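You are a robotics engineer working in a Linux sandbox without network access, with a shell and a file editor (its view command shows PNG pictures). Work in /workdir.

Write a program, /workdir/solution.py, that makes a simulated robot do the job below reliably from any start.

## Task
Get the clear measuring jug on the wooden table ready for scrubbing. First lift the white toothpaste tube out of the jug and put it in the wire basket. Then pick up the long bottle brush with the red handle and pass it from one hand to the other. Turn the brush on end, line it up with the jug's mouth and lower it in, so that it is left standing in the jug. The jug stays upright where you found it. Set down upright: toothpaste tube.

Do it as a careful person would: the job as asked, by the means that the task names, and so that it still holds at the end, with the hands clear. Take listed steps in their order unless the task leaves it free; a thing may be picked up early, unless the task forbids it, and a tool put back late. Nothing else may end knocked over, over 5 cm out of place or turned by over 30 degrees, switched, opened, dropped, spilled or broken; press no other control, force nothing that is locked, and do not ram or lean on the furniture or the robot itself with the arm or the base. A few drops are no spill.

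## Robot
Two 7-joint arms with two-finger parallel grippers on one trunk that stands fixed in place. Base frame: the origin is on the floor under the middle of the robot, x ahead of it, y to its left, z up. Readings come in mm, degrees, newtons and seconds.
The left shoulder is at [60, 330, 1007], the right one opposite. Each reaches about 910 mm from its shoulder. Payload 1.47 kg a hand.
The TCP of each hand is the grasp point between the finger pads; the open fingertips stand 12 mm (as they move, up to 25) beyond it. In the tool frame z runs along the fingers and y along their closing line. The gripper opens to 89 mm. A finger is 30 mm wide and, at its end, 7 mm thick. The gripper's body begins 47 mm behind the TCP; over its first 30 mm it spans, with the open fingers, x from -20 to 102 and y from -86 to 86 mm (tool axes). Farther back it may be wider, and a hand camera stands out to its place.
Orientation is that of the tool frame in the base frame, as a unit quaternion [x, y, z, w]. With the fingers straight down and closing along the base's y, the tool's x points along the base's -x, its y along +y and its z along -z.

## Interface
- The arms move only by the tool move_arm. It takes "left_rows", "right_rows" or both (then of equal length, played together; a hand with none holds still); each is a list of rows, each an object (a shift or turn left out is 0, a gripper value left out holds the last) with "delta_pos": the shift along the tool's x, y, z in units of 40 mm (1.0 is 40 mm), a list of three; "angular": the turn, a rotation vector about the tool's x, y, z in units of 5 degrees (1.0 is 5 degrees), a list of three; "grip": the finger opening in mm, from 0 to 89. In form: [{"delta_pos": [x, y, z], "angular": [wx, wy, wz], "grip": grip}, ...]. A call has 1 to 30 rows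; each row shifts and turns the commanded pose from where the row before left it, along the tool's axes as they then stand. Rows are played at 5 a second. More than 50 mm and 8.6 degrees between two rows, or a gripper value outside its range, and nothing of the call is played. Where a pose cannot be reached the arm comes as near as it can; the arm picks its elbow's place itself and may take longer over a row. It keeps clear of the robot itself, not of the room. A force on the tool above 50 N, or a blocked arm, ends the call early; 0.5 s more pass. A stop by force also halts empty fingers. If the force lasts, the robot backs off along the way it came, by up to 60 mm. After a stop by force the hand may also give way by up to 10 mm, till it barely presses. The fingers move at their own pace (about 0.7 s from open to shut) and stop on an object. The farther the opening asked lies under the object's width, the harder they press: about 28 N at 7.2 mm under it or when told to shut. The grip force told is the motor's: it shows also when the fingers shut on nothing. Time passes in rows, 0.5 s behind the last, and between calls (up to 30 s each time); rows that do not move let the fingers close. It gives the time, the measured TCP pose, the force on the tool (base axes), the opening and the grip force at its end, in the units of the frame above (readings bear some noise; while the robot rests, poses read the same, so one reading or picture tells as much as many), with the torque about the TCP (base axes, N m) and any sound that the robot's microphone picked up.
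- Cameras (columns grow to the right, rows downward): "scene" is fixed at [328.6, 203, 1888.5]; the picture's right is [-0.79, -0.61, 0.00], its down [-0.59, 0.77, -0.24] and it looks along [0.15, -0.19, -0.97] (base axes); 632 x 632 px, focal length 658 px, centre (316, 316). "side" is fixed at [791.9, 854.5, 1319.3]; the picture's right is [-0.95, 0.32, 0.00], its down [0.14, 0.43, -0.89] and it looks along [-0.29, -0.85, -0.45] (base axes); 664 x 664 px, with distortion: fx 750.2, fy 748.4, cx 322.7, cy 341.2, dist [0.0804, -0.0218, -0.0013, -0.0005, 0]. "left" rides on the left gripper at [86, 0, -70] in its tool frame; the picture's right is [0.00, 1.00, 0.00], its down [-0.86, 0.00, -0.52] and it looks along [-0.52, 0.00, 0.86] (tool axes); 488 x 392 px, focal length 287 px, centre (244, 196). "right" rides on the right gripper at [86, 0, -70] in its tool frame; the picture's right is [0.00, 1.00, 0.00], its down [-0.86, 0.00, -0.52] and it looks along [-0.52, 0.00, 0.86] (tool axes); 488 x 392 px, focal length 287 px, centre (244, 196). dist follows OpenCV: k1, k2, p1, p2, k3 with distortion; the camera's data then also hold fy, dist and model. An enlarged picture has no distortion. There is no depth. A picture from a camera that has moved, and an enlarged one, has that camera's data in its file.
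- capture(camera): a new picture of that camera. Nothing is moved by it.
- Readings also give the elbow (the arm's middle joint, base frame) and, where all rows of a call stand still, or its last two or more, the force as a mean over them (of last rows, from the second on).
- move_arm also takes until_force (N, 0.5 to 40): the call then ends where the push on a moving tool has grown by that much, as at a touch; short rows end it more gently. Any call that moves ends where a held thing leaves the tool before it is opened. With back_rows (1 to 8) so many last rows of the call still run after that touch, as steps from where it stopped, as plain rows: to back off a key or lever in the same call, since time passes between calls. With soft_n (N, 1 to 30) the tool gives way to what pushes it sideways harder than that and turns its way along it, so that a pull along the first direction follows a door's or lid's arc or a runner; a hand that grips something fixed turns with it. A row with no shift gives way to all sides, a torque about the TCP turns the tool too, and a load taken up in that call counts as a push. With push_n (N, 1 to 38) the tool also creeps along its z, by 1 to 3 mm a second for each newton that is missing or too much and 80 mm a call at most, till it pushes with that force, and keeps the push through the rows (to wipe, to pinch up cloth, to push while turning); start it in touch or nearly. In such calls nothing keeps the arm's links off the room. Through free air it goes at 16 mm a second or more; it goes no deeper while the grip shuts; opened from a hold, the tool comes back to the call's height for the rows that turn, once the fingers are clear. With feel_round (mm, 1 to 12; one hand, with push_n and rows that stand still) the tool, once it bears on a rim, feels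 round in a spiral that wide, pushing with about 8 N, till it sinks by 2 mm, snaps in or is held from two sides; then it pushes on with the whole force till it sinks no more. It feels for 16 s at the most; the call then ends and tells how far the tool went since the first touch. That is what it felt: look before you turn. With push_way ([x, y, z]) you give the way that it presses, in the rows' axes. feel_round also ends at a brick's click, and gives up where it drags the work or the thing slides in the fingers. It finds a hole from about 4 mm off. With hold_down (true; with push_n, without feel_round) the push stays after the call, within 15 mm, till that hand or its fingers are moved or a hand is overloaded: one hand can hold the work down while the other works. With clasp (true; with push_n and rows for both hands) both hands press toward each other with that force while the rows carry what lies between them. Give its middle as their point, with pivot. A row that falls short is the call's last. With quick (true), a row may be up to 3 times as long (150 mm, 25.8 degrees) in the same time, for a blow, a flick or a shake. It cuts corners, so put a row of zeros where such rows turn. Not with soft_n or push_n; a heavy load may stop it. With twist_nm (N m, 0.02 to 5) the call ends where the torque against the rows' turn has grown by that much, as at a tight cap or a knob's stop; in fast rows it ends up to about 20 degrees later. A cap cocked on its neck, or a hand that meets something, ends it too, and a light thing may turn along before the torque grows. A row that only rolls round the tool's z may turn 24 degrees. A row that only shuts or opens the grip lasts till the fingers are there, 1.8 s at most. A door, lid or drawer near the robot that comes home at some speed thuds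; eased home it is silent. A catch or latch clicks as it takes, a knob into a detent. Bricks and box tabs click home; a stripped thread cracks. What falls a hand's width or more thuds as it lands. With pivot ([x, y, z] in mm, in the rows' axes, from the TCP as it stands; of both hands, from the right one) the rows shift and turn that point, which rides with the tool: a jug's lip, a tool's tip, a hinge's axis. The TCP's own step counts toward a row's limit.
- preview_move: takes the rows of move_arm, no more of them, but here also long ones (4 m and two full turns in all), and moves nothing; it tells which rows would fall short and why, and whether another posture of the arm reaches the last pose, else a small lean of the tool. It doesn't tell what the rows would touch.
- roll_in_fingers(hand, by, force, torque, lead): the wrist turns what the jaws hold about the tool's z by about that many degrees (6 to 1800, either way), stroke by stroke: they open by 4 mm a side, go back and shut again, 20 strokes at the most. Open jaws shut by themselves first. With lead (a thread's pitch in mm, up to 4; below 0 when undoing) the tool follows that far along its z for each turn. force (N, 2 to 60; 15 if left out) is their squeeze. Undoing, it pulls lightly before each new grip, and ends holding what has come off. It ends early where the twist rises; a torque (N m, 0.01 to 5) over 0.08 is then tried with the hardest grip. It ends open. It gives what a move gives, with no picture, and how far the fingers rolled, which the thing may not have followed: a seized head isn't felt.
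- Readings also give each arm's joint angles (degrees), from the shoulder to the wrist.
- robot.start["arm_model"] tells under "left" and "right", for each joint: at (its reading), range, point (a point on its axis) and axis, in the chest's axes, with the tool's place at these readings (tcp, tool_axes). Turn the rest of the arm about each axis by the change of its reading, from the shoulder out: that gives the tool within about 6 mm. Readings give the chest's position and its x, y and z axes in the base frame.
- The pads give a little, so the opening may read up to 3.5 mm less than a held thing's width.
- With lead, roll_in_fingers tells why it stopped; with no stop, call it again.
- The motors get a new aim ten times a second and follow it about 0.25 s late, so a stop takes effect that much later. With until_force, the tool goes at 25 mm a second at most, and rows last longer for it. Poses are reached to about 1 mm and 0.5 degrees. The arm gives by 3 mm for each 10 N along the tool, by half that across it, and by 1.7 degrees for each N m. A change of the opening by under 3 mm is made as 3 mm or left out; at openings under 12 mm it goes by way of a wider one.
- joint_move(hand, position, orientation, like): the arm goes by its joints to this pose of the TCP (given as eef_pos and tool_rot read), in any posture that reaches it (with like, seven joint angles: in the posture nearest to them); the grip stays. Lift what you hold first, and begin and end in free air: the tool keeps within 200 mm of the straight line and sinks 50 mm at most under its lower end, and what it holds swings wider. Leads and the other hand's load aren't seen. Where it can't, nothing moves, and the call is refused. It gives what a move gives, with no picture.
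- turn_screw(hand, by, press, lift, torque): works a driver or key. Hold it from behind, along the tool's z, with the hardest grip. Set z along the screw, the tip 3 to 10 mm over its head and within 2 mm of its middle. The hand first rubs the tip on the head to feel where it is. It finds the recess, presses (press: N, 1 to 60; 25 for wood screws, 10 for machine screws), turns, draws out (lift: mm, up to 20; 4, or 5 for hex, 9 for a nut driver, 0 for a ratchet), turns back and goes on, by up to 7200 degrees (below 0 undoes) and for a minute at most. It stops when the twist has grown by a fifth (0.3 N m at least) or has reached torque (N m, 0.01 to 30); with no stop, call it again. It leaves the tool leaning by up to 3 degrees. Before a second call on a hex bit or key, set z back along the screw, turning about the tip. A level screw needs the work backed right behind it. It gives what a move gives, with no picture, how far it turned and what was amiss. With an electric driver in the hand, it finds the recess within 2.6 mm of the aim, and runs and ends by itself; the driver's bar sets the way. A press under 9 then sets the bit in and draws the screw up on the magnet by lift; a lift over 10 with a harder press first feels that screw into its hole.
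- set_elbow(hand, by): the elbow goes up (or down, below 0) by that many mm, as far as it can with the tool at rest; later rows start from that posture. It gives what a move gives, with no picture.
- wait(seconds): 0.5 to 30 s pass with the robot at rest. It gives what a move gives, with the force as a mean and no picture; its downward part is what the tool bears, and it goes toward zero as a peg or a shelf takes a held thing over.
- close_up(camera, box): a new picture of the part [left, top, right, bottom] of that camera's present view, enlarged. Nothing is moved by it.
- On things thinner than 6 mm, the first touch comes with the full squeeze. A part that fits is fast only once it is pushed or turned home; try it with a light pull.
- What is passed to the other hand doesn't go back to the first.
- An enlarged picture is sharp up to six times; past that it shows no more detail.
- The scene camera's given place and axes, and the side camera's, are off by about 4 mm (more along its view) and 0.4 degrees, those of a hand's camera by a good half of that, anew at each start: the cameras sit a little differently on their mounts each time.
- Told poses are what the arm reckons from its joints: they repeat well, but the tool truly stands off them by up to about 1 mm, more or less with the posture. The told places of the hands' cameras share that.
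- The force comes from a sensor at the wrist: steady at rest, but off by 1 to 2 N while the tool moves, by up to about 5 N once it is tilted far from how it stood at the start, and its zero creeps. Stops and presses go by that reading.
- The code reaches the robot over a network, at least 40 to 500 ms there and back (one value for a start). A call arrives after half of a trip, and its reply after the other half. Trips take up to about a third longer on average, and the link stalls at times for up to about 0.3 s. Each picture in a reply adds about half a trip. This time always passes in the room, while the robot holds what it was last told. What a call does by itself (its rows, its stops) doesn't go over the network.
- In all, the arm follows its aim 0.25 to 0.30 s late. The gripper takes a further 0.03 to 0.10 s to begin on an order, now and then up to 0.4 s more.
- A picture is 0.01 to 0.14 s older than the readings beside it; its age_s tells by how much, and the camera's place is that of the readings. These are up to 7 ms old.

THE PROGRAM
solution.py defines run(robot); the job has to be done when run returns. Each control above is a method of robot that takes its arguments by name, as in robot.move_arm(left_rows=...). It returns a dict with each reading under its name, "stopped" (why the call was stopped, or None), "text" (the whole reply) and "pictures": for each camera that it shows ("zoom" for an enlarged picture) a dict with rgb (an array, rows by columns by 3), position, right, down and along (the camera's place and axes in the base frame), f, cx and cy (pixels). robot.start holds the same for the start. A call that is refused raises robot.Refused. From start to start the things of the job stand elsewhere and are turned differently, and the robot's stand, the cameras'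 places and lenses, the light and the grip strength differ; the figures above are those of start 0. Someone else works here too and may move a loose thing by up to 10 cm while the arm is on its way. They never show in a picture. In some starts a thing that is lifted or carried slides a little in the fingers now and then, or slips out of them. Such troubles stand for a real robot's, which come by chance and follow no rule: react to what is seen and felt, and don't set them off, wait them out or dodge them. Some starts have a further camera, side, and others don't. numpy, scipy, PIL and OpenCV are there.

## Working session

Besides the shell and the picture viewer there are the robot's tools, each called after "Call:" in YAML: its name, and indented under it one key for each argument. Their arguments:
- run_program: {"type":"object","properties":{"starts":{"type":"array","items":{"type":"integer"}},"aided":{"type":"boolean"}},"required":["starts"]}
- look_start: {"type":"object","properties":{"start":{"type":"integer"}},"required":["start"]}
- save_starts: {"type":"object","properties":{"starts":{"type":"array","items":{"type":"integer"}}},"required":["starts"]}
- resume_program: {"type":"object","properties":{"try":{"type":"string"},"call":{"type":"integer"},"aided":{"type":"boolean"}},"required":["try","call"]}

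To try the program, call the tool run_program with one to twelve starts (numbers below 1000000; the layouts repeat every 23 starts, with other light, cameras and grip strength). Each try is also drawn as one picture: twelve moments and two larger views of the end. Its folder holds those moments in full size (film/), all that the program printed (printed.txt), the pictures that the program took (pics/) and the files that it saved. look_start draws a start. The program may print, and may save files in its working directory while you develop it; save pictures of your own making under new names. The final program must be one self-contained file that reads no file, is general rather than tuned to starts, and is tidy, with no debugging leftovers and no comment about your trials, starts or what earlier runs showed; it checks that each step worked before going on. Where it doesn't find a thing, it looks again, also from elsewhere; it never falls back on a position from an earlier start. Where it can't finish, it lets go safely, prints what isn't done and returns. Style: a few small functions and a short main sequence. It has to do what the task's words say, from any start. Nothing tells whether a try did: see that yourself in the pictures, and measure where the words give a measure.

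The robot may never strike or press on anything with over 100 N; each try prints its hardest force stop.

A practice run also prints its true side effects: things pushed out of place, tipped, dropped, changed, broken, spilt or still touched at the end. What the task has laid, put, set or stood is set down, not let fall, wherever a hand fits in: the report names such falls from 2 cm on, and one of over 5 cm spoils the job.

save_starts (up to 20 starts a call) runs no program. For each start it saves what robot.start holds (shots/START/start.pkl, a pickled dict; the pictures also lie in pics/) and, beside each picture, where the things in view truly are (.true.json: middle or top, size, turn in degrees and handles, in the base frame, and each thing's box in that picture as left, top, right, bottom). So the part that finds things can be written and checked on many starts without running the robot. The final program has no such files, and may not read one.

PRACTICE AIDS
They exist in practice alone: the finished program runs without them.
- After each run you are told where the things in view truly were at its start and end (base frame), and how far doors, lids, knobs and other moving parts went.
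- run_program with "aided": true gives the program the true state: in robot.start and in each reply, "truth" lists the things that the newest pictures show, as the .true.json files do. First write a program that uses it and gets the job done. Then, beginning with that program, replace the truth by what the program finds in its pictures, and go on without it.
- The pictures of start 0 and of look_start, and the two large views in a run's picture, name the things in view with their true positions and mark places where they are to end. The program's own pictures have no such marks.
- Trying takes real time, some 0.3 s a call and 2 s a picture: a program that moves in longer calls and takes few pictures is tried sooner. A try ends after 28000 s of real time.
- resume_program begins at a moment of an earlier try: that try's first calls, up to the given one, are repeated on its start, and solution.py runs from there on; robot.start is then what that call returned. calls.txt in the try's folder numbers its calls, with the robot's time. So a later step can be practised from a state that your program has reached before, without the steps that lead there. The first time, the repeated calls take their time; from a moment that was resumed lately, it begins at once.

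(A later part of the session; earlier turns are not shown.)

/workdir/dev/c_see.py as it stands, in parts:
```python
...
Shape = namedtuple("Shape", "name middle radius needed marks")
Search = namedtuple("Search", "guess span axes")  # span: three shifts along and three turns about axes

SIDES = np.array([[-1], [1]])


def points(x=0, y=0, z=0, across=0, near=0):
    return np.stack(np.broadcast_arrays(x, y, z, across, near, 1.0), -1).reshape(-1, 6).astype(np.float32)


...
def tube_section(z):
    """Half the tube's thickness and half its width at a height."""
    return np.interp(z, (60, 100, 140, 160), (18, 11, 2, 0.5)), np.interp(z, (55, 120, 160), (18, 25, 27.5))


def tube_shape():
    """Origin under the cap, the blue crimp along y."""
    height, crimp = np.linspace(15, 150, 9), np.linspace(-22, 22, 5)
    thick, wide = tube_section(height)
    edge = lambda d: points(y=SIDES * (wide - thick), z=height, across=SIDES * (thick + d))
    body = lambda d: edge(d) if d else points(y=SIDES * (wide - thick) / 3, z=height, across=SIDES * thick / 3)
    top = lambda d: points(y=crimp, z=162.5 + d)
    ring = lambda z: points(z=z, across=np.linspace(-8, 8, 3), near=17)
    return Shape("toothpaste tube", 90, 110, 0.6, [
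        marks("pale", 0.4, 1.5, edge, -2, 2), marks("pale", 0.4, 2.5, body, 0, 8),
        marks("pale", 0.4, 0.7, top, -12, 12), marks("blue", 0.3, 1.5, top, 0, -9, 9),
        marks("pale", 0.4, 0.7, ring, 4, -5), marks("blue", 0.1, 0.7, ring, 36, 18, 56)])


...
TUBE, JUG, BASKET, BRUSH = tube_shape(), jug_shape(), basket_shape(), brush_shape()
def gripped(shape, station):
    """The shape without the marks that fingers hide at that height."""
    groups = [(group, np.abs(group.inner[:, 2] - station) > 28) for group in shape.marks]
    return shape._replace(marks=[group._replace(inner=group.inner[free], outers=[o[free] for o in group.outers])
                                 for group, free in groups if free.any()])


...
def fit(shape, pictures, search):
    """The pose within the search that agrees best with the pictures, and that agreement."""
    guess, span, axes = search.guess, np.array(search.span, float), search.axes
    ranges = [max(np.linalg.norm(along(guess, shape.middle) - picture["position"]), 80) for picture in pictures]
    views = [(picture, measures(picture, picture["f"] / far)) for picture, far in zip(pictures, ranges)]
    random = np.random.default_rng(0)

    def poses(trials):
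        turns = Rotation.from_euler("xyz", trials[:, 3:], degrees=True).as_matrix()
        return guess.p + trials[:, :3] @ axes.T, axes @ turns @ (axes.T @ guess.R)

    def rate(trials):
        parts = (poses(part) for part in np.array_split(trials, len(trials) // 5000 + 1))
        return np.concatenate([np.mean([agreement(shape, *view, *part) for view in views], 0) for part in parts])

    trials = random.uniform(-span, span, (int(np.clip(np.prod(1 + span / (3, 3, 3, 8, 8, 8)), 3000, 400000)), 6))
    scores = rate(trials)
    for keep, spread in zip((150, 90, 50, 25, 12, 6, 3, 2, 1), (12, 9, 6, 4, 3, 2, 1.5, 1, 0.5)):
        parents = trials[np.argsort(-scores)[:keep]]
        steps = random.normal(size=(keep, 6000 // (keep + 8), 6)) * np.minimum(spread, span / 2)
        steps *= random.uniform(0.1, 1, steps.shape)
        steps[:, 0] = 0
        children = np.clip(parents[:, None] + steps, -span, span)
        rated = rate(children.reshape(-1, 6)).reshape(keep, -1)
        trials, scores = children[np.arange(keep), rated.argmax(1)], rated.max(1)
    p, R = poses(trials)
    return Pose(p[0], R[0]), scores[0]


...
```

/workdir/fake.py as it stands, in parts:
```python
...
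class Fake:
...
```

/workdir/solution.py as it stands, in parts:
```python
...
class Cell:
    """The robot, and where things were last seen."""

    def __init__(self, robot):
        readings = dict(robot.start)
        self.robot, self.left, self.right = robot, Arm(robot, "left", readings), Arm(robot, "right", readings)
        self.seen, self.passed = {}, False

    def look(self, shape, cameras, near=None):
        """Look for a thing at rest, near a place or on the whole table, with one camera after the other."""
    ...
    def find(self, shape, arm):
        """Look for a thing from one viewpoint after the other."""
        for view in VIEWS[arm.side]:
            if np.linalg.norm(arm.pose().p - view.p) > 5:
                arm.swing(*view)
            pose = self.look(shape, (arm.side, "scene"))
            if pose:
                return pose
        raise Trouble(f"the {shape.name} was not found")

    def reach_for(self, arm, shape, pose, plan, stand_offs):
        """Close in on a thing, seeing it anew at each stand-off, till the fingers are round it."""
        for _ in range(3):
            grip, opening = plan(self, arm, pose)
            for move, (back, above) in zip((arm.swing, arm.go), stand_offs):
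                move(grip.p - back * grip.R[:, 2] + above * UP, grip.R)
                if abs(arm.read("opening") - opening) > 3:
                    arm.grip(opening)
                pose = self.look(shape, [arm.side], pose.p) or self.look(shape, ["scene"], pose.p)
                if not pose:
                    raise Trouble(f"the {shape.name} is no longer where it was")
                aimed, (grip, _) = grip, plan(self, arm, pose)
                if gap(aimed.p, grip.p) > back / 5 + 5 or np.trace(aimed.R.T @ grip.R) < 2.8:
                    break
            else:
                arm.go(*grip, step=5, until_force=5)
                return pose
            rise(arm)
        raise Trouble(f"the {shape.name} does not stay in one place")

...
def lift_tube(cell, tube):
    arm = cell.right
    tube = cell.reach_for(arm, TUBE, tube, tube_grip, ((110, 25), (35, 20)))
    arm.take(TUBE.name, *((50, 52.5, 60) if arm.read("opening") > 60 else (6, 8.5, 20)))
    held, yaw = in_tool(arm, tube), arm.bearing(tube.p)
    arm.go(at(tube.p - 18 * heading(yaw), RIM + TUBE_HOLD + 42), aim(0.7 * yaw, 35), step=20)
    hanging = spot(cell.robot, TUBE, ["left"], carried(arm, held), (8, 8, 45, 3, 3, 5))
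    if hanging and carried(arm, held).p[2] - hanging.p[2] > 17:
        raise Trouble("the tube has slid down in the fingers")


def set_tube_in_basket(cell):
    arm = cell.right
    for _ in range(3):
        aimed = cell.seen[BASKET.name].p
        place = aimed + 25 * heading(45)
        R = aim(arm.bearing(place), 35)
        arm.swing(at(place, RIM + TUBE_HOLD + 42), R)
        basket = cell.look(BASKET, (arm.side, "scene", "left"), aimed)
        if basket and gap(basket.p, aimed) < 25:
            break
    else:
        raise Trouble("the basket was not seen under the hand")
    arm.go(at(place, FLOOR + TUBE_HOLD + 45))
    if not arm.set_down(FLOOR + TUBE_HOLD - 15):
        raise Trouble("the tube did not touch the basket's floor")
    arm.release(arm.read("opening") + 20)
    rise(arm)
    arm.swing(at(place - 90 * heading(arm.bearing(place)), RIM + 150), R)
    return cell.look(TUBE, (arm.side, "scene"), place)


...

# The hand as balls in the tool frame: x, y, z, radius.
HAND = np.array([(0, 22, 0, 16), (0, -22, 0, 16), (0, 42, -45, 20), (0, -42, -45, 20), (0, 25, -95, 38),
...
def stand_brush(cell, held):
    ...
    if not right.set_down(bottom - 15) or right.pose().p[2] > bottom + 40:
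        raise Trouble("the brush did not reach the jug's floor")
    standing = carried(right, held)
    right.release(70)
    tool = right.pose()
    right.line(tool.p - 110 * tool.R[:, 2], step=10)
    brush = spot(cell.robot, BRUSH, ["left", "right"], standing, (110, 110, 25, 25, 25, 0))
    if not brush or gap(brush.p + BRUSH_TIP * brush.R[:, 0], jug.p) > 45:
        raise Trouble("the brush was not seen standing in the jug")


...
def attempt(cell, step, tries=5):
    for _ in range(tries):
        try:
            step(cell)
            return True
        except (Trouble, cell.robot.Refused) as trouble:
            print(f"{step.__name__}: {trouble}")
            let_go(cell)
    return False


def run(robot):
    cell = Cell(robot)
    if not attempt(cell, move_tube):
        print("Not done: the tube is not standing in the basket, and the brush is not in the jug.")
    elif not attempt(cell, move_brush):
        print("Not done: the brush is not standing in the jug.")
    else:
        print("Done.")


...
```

```bash
cd /workdir && cat > dev/a_geom.py <<'E'
"""Stand the toothpaste tube in the basket, then pass the brush over and stand it in the jug.

Lengths are in mm and angles in degrees, in the robot's base frame unless a name or note says otherwise.
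"""
from collections import namedtuple
from contextlib import suppress
from itertools import product

import cv2
import numpy as np
from scipy.optimize import least_squares
from scipy.spatial.transform import Rotation

UP, LEVEL = np.array([0.0, 0.0, 1.0]), np.eye(3)
TABLE = 750.0
FLOOR, RIM = TABLE + 4, TABLE + 150  # of the jug and the basket

Pose = namedtuple("Pose", "p R")


class Trouble(Exception):
    """A step did not work."""


# ---------------------------------------------------------------- geometry

def unit(v):
    return v / np.linalg.norm(v, axis=-1, keepdims=True)


def heading(yaw):
    return np.array([np.cos(np.radians(yaw)), np.sin(np.radians(yaw)), 0.0])


def at(p, z):
    return np.array([p[0], p[1], z], float)


def gap(a, b):
    """Distance seen from above."""
    return np.hypot(*(a - b)[:2])


def frame(z, x):
    """Axes with z as given and x as near to the given x as it can be."""
    z = unit(z)
    x = unit(x - (x @ z) * z)
    return np.column_stack([x, np.cross(z, x), z])


def aim(yaw, pitch):
    """Tool axes pointing along yaw and pitch degrees below level; the camera is on top up to a pitch of 90."""
    ahead, c, s = heading(yaw), np.cos(np.radians(pitch)), np.sin(np.radians(pitch))
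    return frame(c * ahead - s * UP, s * ahead + c * UP)


def turn(A, B):
    """Angle between two sets of axes."""
    return np.degrees(np.arccos(np.clip((np.sum(A * B) - 1) / 2, -1, 1)))


def tilt(pose):
    return np.degrees(np.arccos(np.clip(pose.R[2, 2], -1, 1)))


def along(pose, distance):
    """The point that far along a pose's z axis."""
    return pose.p + distance * pose.R[:, 2]


def backed(pose, distance):
    return Pose(along(pose, -distance), pose.R)


def relative(base, pose):
    return Pose(base.R.T @ (pose.p - base.p), base.R.T @ pose.R)


def absolute(base, pose):
    return Pose(base.p + base.R @ pose.p, base.R @ pose.R)

E
cat > dev/b_arm.py <<'E'

# ---------------------------------------------------------------- arms

# held: the thing's pose in the tool frame; least: the opening under which it is gone;
# above, rest: the tool poses by which it can be put back.
Load = namedtuple("Load", "shape held least above rest")


class Arm:
    def __init__(self, robot, side, readings):
        self.robot, self.side, self.readings, self.load = robot, side, readings, None
        model, chest = robot.start["arm_model"][side], np.array(robot.start["chest position"])
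        self.home, self.limits = np.array(model["at"]), np.array(model["range"])
        self.points, self.axes = np.array(model["point"]) + chest, unit(np.array(model["axis"]))
        self.tool = Pose(np.array(model["tcp"]) + chest, frame(*np.array(model["tool_axes"])[[2, 0]]))
        self.shoulder = self.points[0]

    def read(self, name):
        return np.array(self.readings[f"{self.side}_{name}"], float)

    def pose(self):
        return Pose(self.read("eef_pos"), Rotation.from_quat(self.read("tool_rot")).as_matrix())

    def bearing(self, p):
        return np.degrees(np.arctan2(p[1] - self.shoulder[1], p[0] - self.shoulder[0]))

    def forward(self, q):
        """Tool pose at joint angles q, and how far the right elbow then stands out toward the wall."""
        R, t, joints = np.eye(3), np.zeros(3), []
        steps = Rotation.from_rotvec(self.axes * np.radians(q - self.home)[:, None]).as_matrix()
        for point, axis, step in zip(self.points, self.axes, steps):
            joints.append((R @ point + t, R @ axis))
            R, t = R @ step, R @ (point - step @ point) + t
        elbow, hinge = joints[3]
        out = (self.shoulder - elbow)[1] + 90 * abs(hinge[1]) + 50 if self.side == "right" else 0.0
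        return Pose(R @ self.tool.p + t, R @ self.tool.R), out

    def posture(self, p, R):
        """Joint angles for a pose, with the elbow up and tucked in; None if it is out of reach."""
        near = self.read("joint angles")
        low, high = self.limits[:, 0] + 8, self.limits[:, 1] - 8
        low[3:6], high[4] = (35, -115, -75), 115

        def misfit(q):
            tool, out = self.forward(q)
            spin = Rotation.from_matrix(tool.R @ R.T).as_rotvec()
            return np.r_[tool.p - p, 250 * spin, 0.1 * max(0, out - 120), 0.03 * q[2], 0.01 * q[4], 0.01 * (q - near)]

        swing = -np.sign(self.shoulder[1]) * self.bearing(p - 200 * R[:, 2])
        seeds = [near] + [[swing, 0, 0, 100, 0, 50, roll] for roll in (-120, 0, 120)]
        best = min((least_squares(misfit, np.clip(seed, low, high), bounds=(low, high), max_nfev=40, ftol=1e-4)
                    for seed in seeds), key=lambda result: result.cost)
        return best.x if np.linalg.norm(best.fun[:6]) < 2 and self.forward(best.x)[1] < 165 else None

    def call(self, control, **args):
        self.readings.update(getattr(self.robot, control)(**args))
        if self.load and not self.holds():
            raise Trouble(f"the {self.load.shape.name} slipped out of the {self.side} hand")
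        return self.readings["stopped"]

    def swing(self, p, R):
        """Move through free air, by the joints if the arm finds a way and else in a line."""
        if np.linalg.norm(self.pose().p - p) < 5 and turn(self.pose().R, R) < 2:
            return
        q = self.posture(p, R)
        if q is None:
            raise Trouble(f"the {self.side} hand cannot reach {np.round(p)}")
        try:
            stopped = self.call("joint_move", hand=self.side, position=p.tolist(), like=q.tolist(),
                                orientation=Rotation.from_matrix(R).as_quat().tolist())
        except self.robot.Refused:
            return self.go(p, R)
        if stopped:
            raise Trouble(stopped)

    def line(self, p, R=None, step=25.0, **guards):
        """Move in a line, step mm to a row; tells why it was stopped, if it was."""
        start = self.pose()
        spin = np.zeros(3) if R is None else Rotation.from_matrix(start.R.T @ R).as_rotvec()
        n = int(max(np.linalg.norm(p - start.p) / step, np.degrees(np.linalg.norm(spin)) / 6)) + 1
        shift = start.R.T @ (p - start.p) / n
        rows = [{"delta_pos": (Rotation.from_rotvec(-spin * i / n).apply(shift) / 40).tolist(),
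                 "angular": (np.degrees(spin) / n / 5).tolist()} for i in range(n)]
        for i in range(0, n, 30):
            stopped = self.call("move_arm", **{f"{self.side}_rows": rows[i:i + 30]}, **guards)
            if stopped:
                return stopped

    def go(self, p, R=None, step=25.0, **guards):
        """A line that has to arrive."""
        stopped = self.line(p, R, step, **guards)
        if np.linalg.norm(self.pose().p - p) > (6 if stopped else 12):
            raise Trouble(stopped or f"the {self.side} hand fell short of {np.round(p)}")

    def grip(self, width):
        if abs(self.read("opening") - width) > 3:
            self.call("move_arm", **{f"{self.side}_rows": [{"grip": float(width)}]})

    def take(self, shape, pose, width, above):
        """Close toward width on a thing, which the flat pads draw into the plane between them."""
        least, opened = width + 2, self.read("opening")
        self.grip(width)
        if not least < self.read("opening") < opened - 6:
            raise Trouble(f"the {self.side} hand did not get hold of the {shape.name}")
        held, flat = relative(self.pose(), pose), np.array([1, 0, 1])
        self.load = Load(shape, Pose(held.p * flat, frame(held.R[:, 2] * flat, held.R[:, 0])), least, above, self.pose())

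    def holds(self):
        return self.load is not None and self.read("opening") > self.load.least

    def carried(self):
        return absolute(self.pose(), self.load.held)

    def holding(self, axis, ahead, station, place):
        """Tool pose that points toward ahead and has the load along axis, with its point at station in place."""
        held = self.load.held
        R = frame(axis, ahead) @ frame(held.R[:, 2], UP).T
        return Pose(place - R @ along(held, station), R)

    def weight(self):
        self.call("wait", seconds=0.5)
        return -self.read("ft_force")[2]

    def set_down(self, lowest):
        """Lower the load till something bears it; tells whether that happened above the height lowest."""
        hanging = self.weight()
        for _ in range(4):
            touched = self.line(at(self.pose().p, lowest), step=4, until_force=2)
            if not touched or self.weight() < hanging - 0.5:
                break
        return bool(touched)

    def withdraw(self):
        """Open the fingers and take them away: straight up from among the things on the table, else backward."""
        self.load, tool, opening = None, self.pose(), self.read("opening")
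        self.grip(np.clip(72, opening, opening + 45))
        self.line(at(tool.p, RIM + 100) if tool.p[2] < RIM + 80 else along(tool, -70), step=15)

E
python3 - <<'E'
s=open('/workdir/dev/c_see.py').read()
s=s.replace('return Shape("toothpaste tube", 90, 110, 0.6, [','return Shape("toothpaste tube", 90, 110, 0.55, [')
s=s.replace("    random = np.random.default_rng(0)\n","").replace("SIDES = np.array([[-1], [1]])\n","SIDES = np.array([[-1], [1]])\nRANDOM = np.random.default_rng(0)\n").replace("= random.","= RANDOM.").replace("*= random.","*= RANDOM.")
open('/workdir/dev/c_see.py','w').write(s)
E
cat > dev/d_job.py <<'E'


# ---------------------------------------------------------------- looking for things

CRIMP, BRUSH_TIP, STEM, HANDLE = 150, -275, -85, 10  # heights along the tube and the brush

# How things rest as a rule, and how the tube and the brush may rest after a fall:
# height of the origin, axes, and the leeway in height and about x, y and z.
USUAL = {TUBE.name: (FLOOR, LEVEL, (0, 0, 0, 90)), JUG.name: (TABLE, LEVEL, (0, 0, 0, 0)),
         BASKET.name: (TABLE, LEVEL, (0, 0, 0, 90)), BRUSH.name: (TABLE + 12, aim(180, 4.5), (0, 0, 0, 180))}
LEANING = {TUBE.name: (FLOOR + 8, LEVEL, (10, 60, 98, 90)), BRUSH.name: (FLOOR + 268, LEVEL, (15, 25, 25, 0))}


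def stations(*rows):
    return [Pose(np.array(p, float), aim(yaw, pitch)) for p, yaw, pitch in rows]


VIEWS = {"left": stations(((480, 260, 1200), -5, 48), ((520, 130, 1170), -15, 55), ((620, 420, 1120), -55, 35),
                          ((450, 480, 1170), 0, 50), ((420, 220, 1080), -20, 30)),
         "right": stations(((520, -250, 1250), 5, 62), ((560, 20, 1170), 35, 50), ((480, -20, 1100), 10, 35),
                           ((430, -130, 1100), -30, 40), ((620, -170, 1200), 30, 50))}
PARKED = dict(zip(("left", "right"), stations(((430, 470, 1200), -20, 50), ((470, -160, 1120), 20, 30))))


def search(resting, near, reach):
    height, R, leeway = resting
    return Search(Pose(at(near, height), R), (*reach, *leeway), LEVEL)


class Cell:
    """The robot, and where things were last seen."""

    def __init__(self, robot):
        readings = dict(robot.start)
        self.robot, self.left, self.right = robot, Arm(robot, "left", readings), Arm(robot, "right", readings)
        self.seen, self.passed = {}, False

    def spot(self, shape, cameras, *searches):
        pose = spot(self.robot, shape, cameras, searches)
        if pose:
            self.seen[shape.name] = pose
        return pose

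    def look(self, shape, arm, *searches):
        """Look with a hand's camera, and if that fails with the fixed one."""
        return self.spot(shape, [arm.side], *searches) or self.spot(shape, ["scene"], *searches)

    def look_again(self, shape, arm):
        """See a thing anew that someone may have shifted."""
        return self.look(shape, arm, Search(self.seen[shape.name], (130, 130, 0, 0, 0, 60), LEVEL))

    def look_over(self, shape, arm):
        """Look for a thing near where it was, if it was seen before, and on the whole table."""
        areas = [(self.seen[shape.name].p, (130, 130))] if shape.name in self.seen else []
        return self.look(shape, arm, *[search(USUAL[shape.name], *area) for area in areas + [((650, 50), (330, 600))]])

    def find(self, shape, arm):
        """Look for a thing from one viewpoint after the other."""
        for view in VIEWS[arm.side]:
            arm.swing(*view)
            pose = self.look_over(shape, arm)
            if pose:
                return pose
        raise Trouble(f"the {shape.name} was not found")

    def watch(self, place):
        """Turn the left camera on a place and on what hangs over it."""
        self.left.grip(89)
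        self.left.swing(at(place + 290 * heading(110), RIM + 240), aim(-70, -5))

    def study(self, shape, place):
        """How the tube or the brush stands or leans near a place, as both hand cameras see it."""
        distance, pitch = (100, 45) if shape is TUBE else (190, 15)
        yaw = self.right.bearing(place)
        self.right.swing(at(place - distance * heading(yaw), RIM + 200), aim(yaw, pitch))
        self.watch(place)
        ways = [USUAL[shape.name]] * (shape is TUBE) + [LEANING[shape.name]]
        return self.spot(shape._replace(needed=shape.needed + 0.1), ["left", "right"],
                         *[search(way, place, (170, 170)) for way in ways])

    def measure(self, arm):
        """See with the other hand's camera how the load sits in the fingers of arm."""
        tool, load = arm.pose(), arm.load
        visible = gripped(load.shape, -load.held.p @ load.held.R[:, 2])
        pose = self.spot(visible, ["left" if arm is self.right else "right"],
                         Search(arm.carried(), (35, 0, 45, 0, 25, 0), tool.R))
        if pose:
            arm.load = load._replace(held=relative(tool, pose))
        return pose

    def clearance(self, places):
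        """Distance of each place from the walls of the jug and the basket, and from the room's wall behind that."""
        jug, basket = self.seen[JUG.name], self.seen[BASKET.name]
        beside = np.minimum(np.abs(np.hypot(*(places - jug.p).T[:2]) - 58),
                            np.abs(np.max(np.abs((places - basket.p) @ basket.R)[:, :2] - (146, 106), 1)))
        return np.minimum(np.hypot(beside, np.maximum(places[:, 2] - RIM, 0)),
                          places[:, 1] - min(basket.p[1] - 160, -480))


# ---------------------------------------------------------------- picking up

# A way to hold a thing: the height on it, the fingers' slant toward its foot (over 90 with the camera on that
# side), their opening, and a cost.
Hold = namedtuple("Hold", "station slant opening cost")
Option = namedtuple("Option", "cost pose opening")


def hand(opening):
    """The hand as balls in the tool frame: x, y, z, radius."""
    side = np.array([(0, opening / 2 + 5, 5, 15), (0, opening / 2 + 25, -45, 20), (0, 25, -95, 38)])
    return np.vstack([side, side * (1, -1, 1, 1), (0, 0, -150, 48), (0, 0, -210, 60), (86, 0, -75, 25),
                      (-55, 0, -125, 22)])


def choose(cell, arm, options, way):
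    """The reachable option that is best by its cost, the turn to it and the room along the last way mm to it."""
    rated = []
    for option in options:
        balls = np.vstack([hand(option.opening) - (0, 0, back, 0) for back in np.arange(0, way + 1, 40)])
        centres = option.pose.p + balls[:, :3] @ option.pose.R.T
        room = np.min(cell.clearance(centres) - balls[:, 3])
        if room > -12 and np.min(centres[:, 2] - balls[:, 3]) > TABLE:
            rated.append((option.cost + 0.08 * turn(arm.pose().R, option.pose.R) + 50 * np.exp(-room / 22), option))
    for _, option in sorted(rated, key=lambda pair: pair[0])[:80]:
        if all(arm.posture(*backed(option.pose, back)) is not None for back in {0, way and stand_off(option.pose)}):
            return option
    raise Trouble(f"the {arm.side} hand has no way to get there")


def stand_off(grip):
    """How far back from a grip the hand is clear of everything on the table."""
    return np.clip((RIM + 70 - grip.p[2]) / -grip.R[2, 2], 115, 270)


def grips(thing, holds, flatness):
    """Options all round a thing, with the fingertips clear of the table and, best, square to its flat sides."""
    for hold, roll in product(holds, range(0, 360, 15)):
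        p, R = along(thing, hold.station), thing.R @ aim(roll, hold.slant)
        extent = np.abs(R[2]) * (15, hold.opening / 2 + 5, 24)
        if R[2, 2] < -0.1 and p[2] > TABLE + 8 + extent[1]:
            lift = max(0, TABLE + 3 + extent.sum() - p[2])
            skew = abs(np.sin(np.radians(2 * roll))) + 0.3 * abs(np.sin(np.radians(roll)))
            cost = hold.cost + 30 * np.hypot(*R[:2, 2]) + skew * flatness(hold.station)
            yield Option(cost, Pose(p + lift / R[2, 2] * R[:, 2], R), hold.opening)


def close_in(cell, arm, shape, holds, flatness):
    """Bring the open fingers round a thing, seeing it anew on the way; gives its pose."""
    for _ in range(3):
        thing = cell.seen[shape.name]
        _, grip, opening = choose(cell, arm, grips(thing, holds, flatness), 120)
        own = relative(thing, grip)
        for move, back in ((arm.swing, stand_off(grip)), (arm.go, 50)):
            move(*backed(grip, back))
            arm.grip(opening)
            thing = cell.look_again(shape, arm)
            if not thing:
                raise Trouble(f"the {shape.name} is no longer where it was")
            aimed, grip = grip, absolute(thing, own)
            if gap(aimed.p, grip.p) > 15 or turn(aimed.R, grip.R) > 12:
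                arm.go(*backed(aimed, stand_off(aimed)))
                break
        else:
            arm.go(*grip, step=5, until_force=5)
            return thing
    raise Trouble(f"the {shape.name} does not stay in one place")


def lift(arm, shape, thing, width, height):
    """Take hold and rise straight up to a height, turning about the vertical where the reach demands it."""
    tool = arm.pose()
    poses = (Pose(at(tool.p, height), frame(UP, heading(yaw)) @ tool.R) for yaw in (0, 15, -15, 30, -30, 45, -45))
    above = next((pose for pose in poses if arm.posture(*pose) is not None), backed(tool, stand_off(tool)))
    arm.take(shape, thing, width, above)
    arm.go(*above, step=20)


# ---------------------------------------------------------------- the tube

UPRIGHT_TUBE = [Hold(CRIMP, 35, 72, 0)]
FALLEN_TUBE = [Hold(155, 35, 72, 0), Hold(130, 45, 72, 0), Hold(110, 45, 72, 10), Hold(130, 135, 72, 5),
               Hold(110, 135, 72, 5), Hold(90, 135, 72, 10), Hold(75, 130, 72, 20)]


def find_tube(cell):
    """Study the place where the tube was seen or lost, and then one part of the table after the other."""
    hint = cell.seen.get(TUBE.name) or cell.look_over(TUBE, cell.right)
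    for place in ([hint.p] if hint else []) + [(700, 100), (620, -100), (600, -330), (650, 280)]:
        with suppress(Trouble):
            tube = cell.study(TUBE, at(place, TABLE))
            if tube:
                return tube
    raise Trouble("the toothpaste tube was not found")


def lift_tube(cell, tube):
    arm, upright = cell.right, tilt(tube) < 8
    tube = close_in(cell, arm, TUBE, UPRIGHT_TUBE if upright else FALLEN_TUBE,
                    lambda station: -1.5 * np.subtract(*tube_section(station)))
    edgewise = upright and abs(arm.pose().R[:, 1] @ tube.R[:, 1]) > 0.9
    length = np.linalg.norm(arm.pose().p - tube.p)
    lift(arm, TUBE, tube, 49 if edgewise else 0, RIM + 42 + length)
    if cell.measure(arm) and np.linalg.norm(arm.load.held.p) > CRIMP + 25:
        raise Trouble("the tube has slid down in the fingers")


def basket_places(arm, basket):
    """Options for standing the tube near the basket's middle."""
    for x, y, swerve in product(range(-60, 61, 15), range(-45, 46, 15), range(-45, 46, 15)):
        place = at(basket.p + basket.R @ (x, y, 0), FLOOR)
        cost = 0.3 * gap(place, basket.p + 20 * heading(45)) + 0.3 * abs(swerve)
        yield Option(cost, arm.holding(UP, heading(arm.bearing(place) + swerve), 0, place), 72)


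def set_tube_in_basket(cell):
    arm = cell.right
    for _ in range(4):
        aimed = cell.seen[BASKET.name]
        p, R = choose(cell, arm, basket_places(arm, aimed), 0).pose
        arm.swing(p + (RIM + 42 - FLOOR) * UP, R)
        cell.watch(aimed.p)
        cell.measure(arm)
        basket = cell.look_again(BASKET, cell.left)
        if basket and gap(basket.p, aimed.p) < 20 and tilt(arm.carried()) < 5:
            break
    else:
        raise Trouble("the tube could not be lined up over the basket")
    bottom = arm.pose().p[2] - along(arm.carried(), 0)[2] + FLOOR
    arm.go(at(p, bottom + 35))
    if not arm.set_down(bottom - 25):
        raise Trouble("the tube did not touch the basket's floor")
    cell.seen[TUBE.name] = arm.carried()
    arm.withdraw()


def move_tube(cell):
    cell.left.swing(*PARKED["left"])
    cell.find(BASKET, cell.right)
    tube = find_tube(cell)
    cell.seen.setdefault(JUG.name, Pose(at(tube.p, TABLE), LEVEL))
    lift_tube(cell, tube)
    set_tube_in_basket(cell)
    tube = find_tube(cell)
    if tilt(tube) > 10 or np.any(np.abs(relative(cell.seen[BASKET.name], tube).p[:2]) > (130, 90)):
        raise Trouble("the tube is not standing upright in the basket")


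# ---------------------------------------------------------------- the brush

BRUSH_HOLDS = {"left": [Hold(STEM, slant, 34, 0) for slant in (0, -17, 163, 180, 197)],
               "right": [Hold(HANDLE, 15, 45, 0), Hold(HANDLE, 165, 45, 5), Hold(HANDLE, 30, 45, 0),
                         Hold(STEM, 25, 22, 15)]}
MEETING, TURNING = np.array([560.0, 165.0, 1020.0]), np.array([680.0, 0.0, 1222.0])
CROSSWISE = heading(-70)  # the way the handle points while the brush is carried level


def lift_brush(cell, arm):
    brush = close_in(cell, arm, BRUSH, BRUSH_HOLDS[arm.side], lambda station: 0)
    lift(arm, BRUSH, brush, 0, arm.pose().p[2] + 190)


def receiving(brush):
    """Pose of the right hand round the handle of a level brush."""
    axis = brush.R[:, 2]
    return Pose(along(brush, HANDLE), frame(np.cross(UP, axis) - 0.27 * axis - 0.2 * UP, axis))


def pass_brush(cell):
    left, right = cell.left, cell.right
    right.grip(55)
    left.swing(*left.holding(CROSSWISE, 0.36 * np.cross(CROSSWISE, UP) - UP, STEM, MEETING))
    right.swing(*backed(receiving(left.carried()), 110))
    brush = cell.measure(left)
    if not brush:
        raise Trouble("the brush was not seen in the left hand")
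    grip = receiving(brush)
    right.go(*backed(grip, 50))
    right.go(*backed(grip, 2), step=12)
    right.take(BRUSH, brush, 0, grip)
    laid = right.holding(CROSSWISE, heading(20) - UP, 0, at(brush.p, TABLE + 12))
    right.load, cell.passed = right.load._replace(rest=laid), True
    left.withdraw()


def fetch_brush(cell):
    """Get the brush into the right hand: by way of the left, or directly once it has been passed."""
    left, right = cell.left, cell.right
    right.swing(*PARKED["right"])
    jug = cell.find(JUG, left)
    if cell.passed:
        standing = cell.study(BRUSH, jug.p)
        left.swing(*PARKED["left"])
        if not standing:
            cell.find(BRUSH, right)
        lift_brush(cell, right)
    else:
        cell.find(BRUSH, left)
        lift_brush(cell, left)
        pass_brush(cell)
        left.swing(*PARKED["left"])


def turn_on_end(arm):
    ahead = heading(arm.bearing(TURNING))
    if tilt(arm.carried()) > 40:
        arm.swing(*arm.holding(CROSSWISE, ahead - 0.2 * UP, 0, TURNING))
        arm.swing(*arm.holding(UP, ahead, 0, TURNING))


def in_jug(cell, brush, within):
    return brush and max(gap(along(brush, s), cell.seen[JUG.name].p) for s in (-150, BRUSH_TIP)) < within


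def lower_brush(cell):
    """Line the brush up with the jug's mouth and lower it to the floor; tells whether it got there."""
    arm, jug = cell.right, cell.seen[JUG.name]
    arm.go(*arm.holding(UP, heading(arm.bearing(jug.p)), BRUSH_TIP, at(jug.p, RIM + 30)), step=20)
    cell.watch(jug.p)
    if not (cell.look_again(JUG, cell.left) and in_jug(cell, cell.measure(arm), 8)):
        return False
    bottom = arm.pose().p[2] - along(arm.carried(), BRUSH_TIP)[2] + FLOOR
    return arm.set_down(bottom - 20) and arm.pose().p[2] < bottom + 40


def move_brush(cell):
    fetch_brush(cell)
    turn_on_end(cell.right)
    if not any(lower_brush(cell) for _ in range(6)):
        raise Trouble("the brush could not be lowered into the jug")
    cell.right.withdraw()
    if not any(in_jug(cell, cell.study(BRUSH, cell.seen[JUG.name].p), 55) for _ in range(2)):
        raise Trouble("the brush was not seen standing in the jug")


# ---------------------------------------------------------------- the job

def let_go(cell, arm):
    """Put back whatever the arm holds and take it out of the way."""
    with suppress(Trouble):
        if arm.holds():
            arm.swing(*arm.load.above)
            arm.go(arm.load.rest.p + 50 * UP, arm.load.rest.R)
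    with suppress(Trouble):
        if arm.holds():
            arm.set_down(arm.load.rest.p[2] - 10)
    if arm.load:
        cell.seen[arm.load.shape.name] = arm.carried()
    arm.withdraw()
    with suppress(Trouble):
        arm.swing(*PARKED[arm.side])


def attempt(cell, step, tries=6):
    for _ in range(tries):
        try:
            step(cell)
            return True
        except Trouble as trouble:
            print(f"{step.__name__}: {trouble}")
            for arm in sorted((cell.right, cell.left), key=Arm.holds):
                let_go(cell, arm)
    return False


def run(robot):
    cell = Cell(robot)
    if not attempt(cell, move_tube):
        print("Not done: the tube is not standing in the basket, and the brush is not in the jug.")
    elif not attempt(cell, move_brush):
        print("Not done: the brush is not standing in the jug.")
    else:
        print("Done.")
E
cat > dev/z_dev.py <<'E'


# ================================================================ DEV HOOKS
import pickle, sys, time, traceback
np.set_printoptions(precision=1, suppress=True, linewidth=250)
LOG = open('log.txt', 'w')
def log(*a): print(*a, file=LOG, flush=True)
TRUTH, RECORDS, FRESH, SHOTS, CELL = {}, [], set(), [], []
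class Spy:
    def __init__(s, robot): s.r = robot; s.start = robot.start; s.Refused = robot.Refused; s.note(robot.start); s.t = 0
    def note(s, r):
        for t in r.get('truth') or []: TRUTH[t['name']] = t; FRESH.add(t['name'])
    def __getattr__(s, name):
        def f(**a):
            try: r = getattr(s.r, name)(**a)
            except s.Refused as e:
                log('REFUSED', name, a.get('hand'), np.array(a.get('position', 0)), e); raise
            s.t = r.get('time_s', s.t)
            if name in ('capture', 'close_up'):
                s.note(r); SHOTS.append((name, a['camera'], list(r['pictures'].values())[0]))
            return r
        return f
_call = Arm.call
def call(self, control, **args):
    try: return _call(self, control, **args)
    finally:
        r = self.readings; z = self.pose().R[:, 2]
        log(control[:4], self.side[0].upper(), 't%.0f' % r['time_s'], self.read('eef_pos').round().astype(int), 'y%.0f p%.0f' % (np.degrees(np.arctan2(z[1], z[0])), -np.degrees(np.arcsin(np.clip(z[2], -1, 1)))), 'F', self.read('ft_force'), 'op', self.read('opening'), self.read('finger_force'), 'q', self.read('joint angles').round().astype(int), 'out%.0f' % self.forward(self.read('joint angles'))[1], (r['stopped'] or '')[:80],
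            [l[:140] for l in r.get('text', '').split('\n') if ': [' not in l and not l.startswith(('time_s', 'left_', 'right_', 'stopped'))] or '')
Arm.call = call
def true_pose(name):
    """pose, comparison point (own z), tilt, key"""
    Rz = lambda a: frame(UP, heading(a))
    if name == TUBE.name: t = TRUTH[name]; return Pose(at(t['centre'], t['centre'][2] - 82.5), Rz(t['yaw'] + 90)), 82.5, t['tilt'], name
    if name == JUG.name: t = TRUTH['measuring jug']; return Pose(at(np.array(t['centre']) - 15 * heading(t['yaw']), 750), np.eye(3)), 0, t['tilt'], 'measuring jug'
    if name == BASKET.name: t = TRUTH['basket']; return Pose(at(t['top'], 750), Rz(t['yaw'])), 0, 0, 'basket'
    b = TRUTH['bottle brush']; h = np.array(b['handles'][0]); P = Pose(h, frame(h - np.array(b['centre']), np.array([0.3, 0.5, 0.8])))
    return P, 0, tilt(P), 'bottle brush'
_spot, _fit, SCORES = spot, fit, []
def fit(*a):
    r = _fit(*a); SCORES.append(r); return r
def spot(robot, shape, cameras, searches):
    SHOTS.clear(); SCORES.clear(); FRESH.clear()
    for c in EXTRA.get(shape.name, ()):
        if c not in cameras: robot.capture(camera=c)
    pose = _spot(robot, shape, cameras, searches)
    est, score = SCORES[-1]
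    msg = 'SPOT#%d %s %s t%.0f %s %s p %s tilt %.0f' % (len(RECORDS), shape.name[-5:], '+'.join(cameras), robot.t, '/'.join('%.2f' % s[1] for s in SCORES), 'ok' if pose else 'NONE', est.p.round().astype(int), tilt(est))
    true = None
    try: true, s, tl, key = true_pose(shape.name)
    except KeyError: pass
    if true:
        err = along(est, s) - along(true, s)
        ang = np.degrees(np.arccos(np.clip(est.R[:, 2] @ true.R[:, 2] if shape.name == 'brush' else abs(est.R[:, 0] @ true.R[:, 0]), -1, 1))) * (shape.name != 'jug') * (tl < 8 or shape.name == 'brush')
        msg += ' (true %.0f) err %s %.0fdeg%s' % (tl, err.round().astype(int), ang, '' if key in FRESH else ' (stale)')
        if pose and key in FRESH and (np.linalg.norm(err) > (25 if 'scene' in cameras or shape is BASKET else 12) or ang > 15 or abs(tl - tilt(est)) > 12): msg += ' WRONG'
    log(msg)
    RECORDS.append(dict(shape=shape.name, cameras=list(cameras), searches=[(tuple(q.guess), q.span, q.axes) for q in searches], est=tuple(est), score=score, t=robot.t, ok=bool(pose),
                        true=true and tuple(true), fresh=bool(true) and key in FRESH, truth=dict(TRUTH),
                        shots=[(n, c, {k: (cv2.imencode('.png', v)[1] if k == 'rgb' else v) for k, v in p.items()}) for n, c, p in SHOTS]))
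    return pose
_choose = choose
def choose(cell, arm, options, way):
    t = time.time(); o = _choose(cell, arm, options, way)
    balls = hand(o.opening); room = np.min(cell.clearance(o.pose.p + balls[:, :3] @ o.pose.R.T) - balls[:, 3])
    log('CHOSE cost %.0f room %.0f' % (o.cost, room), o.pose.p.round(), 'z', 100 * o.pose.R[:, 2], 'x', 100 * o.pose.R[:, 0], '%.1fs' % (time.time() - t)); return o
_print = print
def print(*a, **k):
    _print(*a, **k)
    if 'file' not in k: _print('PRINT', *a, file=LOG, flush=True)
EXTRA = {}
_run = run
def run(robot):
    try: _run(Spy(robot))
    except Exception: print('CRASH', traceback.format_exc()[-700:])
    pickle.dump(RECORDS, open('records.pkl', 'wb'))
E
cat > build.sh <<'E'
#!/bin/bash
# build.sh [dev|final] [extra dev file]
cd /workdir
cat dev/a_geom.py dev/b_arm.py dev/c_see.py dev/d_job.py > solution.py
[ "$1" != final ] && cat dev/z_dev.py >> solution.py
[ -n "$2" ] && cat "$2" >> solution.py
python3 -c "import solution" 
E
./build.sh dev; cat fake.py; python3 - <<'E'
from solution import *
print(aim(180,4.5).round(3))
E
```

```text
import pickle,numpy as np
class Fake:
    class Refused(Exception): pass
    def __init__(s,n=0): s.start=pickle.load(open(f'/workdir/shots/{n}/start.pkl','rb'))
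[[-0.1  0.  -1. ]
 [ 0.   1.   0. ]
 [ 1.   0.  -0.1]]
```

```bash
cd /workdir && python3 - <<'E'
s=open('dev/d_job.py').read()
s=s.replace("""    arm, upright = cell.right, tilt(tube) < 8
""","""    arm, upright = cell.right, tilt(tube) < 8
    if upright:
        cell.seen[TUBE.name] = Pose(at(tube.p, FLOOR), frame(UP, tube.R[:, 0]))
""").replace("arm.pose().p[2] + 190","arm.pose().p[2] + 210")
open('dev/d_job.py','w').write(s)
E
./build.sh dev; cat > t7.py <<'E'
from solution import *
from fake import Fake
c=Cell(Fake(0));r,l=c.right,c.left
def ok(a,p,R):
    q=a.posture(p,R);return '-' if q is None else '%d/%d'%(q[3],a.forward(q)[1])
for s in 'left','right':
    print(s,[ok(getattr(c,s),*v) for v in VIEWS[s]+[PARKED[s]]])
for x in (470,510,560,650,780,850):
    out=[]
    for y in (-450,-300,-150,0,100,200,300):
        p=np.array([x,y,750.]);yaw=r.bearing(p)
        out.append('%s %s %s %s'%(ok(r,at(p-100*heading(yaw),RIM+200),aim(yaw,45)),ok(r,at(p-190*heading(yaw),RIM+200),aim(yaw,15)),ok(r,*backed(Pose(at(p,904),aim(yaw,35)),115)),ok(l,at(p+290*heading(110),RIM+240),aim(-70,-5))[:3]))
    print(x,' | '.join(out))
E
OMP_NUM_THREADS=1 python3 t7.py
```

```text
left ['130/0', '117/0', '98/0', '132/0', '171/0', '123/0']
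right ['99/120', '103/99', '134/120', '131/120', '102/124', '153/120']
470 161/24 - 172/114 133 | 162/101 - 172/85 151 | 157/120 - 171/120 163 | 147/120 171/120 167/122 153 | 138/121 167/121 157/104 139 | 126/102 159/122 141/43 120 | 109/31 145/78 123/-18 98/
510 157/48 - 165/24 126 | 158/111 - 167/102 143 | 154/120 - 162/67 156 | 143/120 167/120 163/123 148 | 134/121 165/121 151/88 134 | 121/88 156/123 136/34 117 | 103/19 141/65 117/-27 95/
560 151/75 167/120 172/121 117 | 153/118 171/-18 172/109 132 | 148/120 172/127 167/122 147 | 138/120 168/121 156/117 140 | 128/120 161/122 144/73 128 | 114/69 150/112 129/24 111 | 96/2 134/50 107/-42 89/
650 138/116 172/120 155/126 95/ | 140/120 172/96 157/124 110 | 135/120 168/121 152/125 130 | 125/120 159/122 140/88 124 | 114/87 149/121 128/52 113 | 99/34 137/75 111/0 97/ | 77/-28 121/27 91/-68 75/
780 113/124 149/123 125/125 74/ | 116/137 151/122 130/124 95/ | 111/118 147/124 125/110 102 | 99/77 137/106 111/60 96/ | 86/36 127/77 97/2 85/ | 65/-11 114/42 82/-43 67/ | - 97/-1 57/-78 -
850 97/121 135/128 97/120 48/ | 99/120 137/135 114/132 75/ | 94/99 133/120 105/90 83/ | 80/54 123/91 93/24 76/ | 62/15 113/64 81/-13 63/ | - 99/28 60/-45 35/ | - 77/-26 - -
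```

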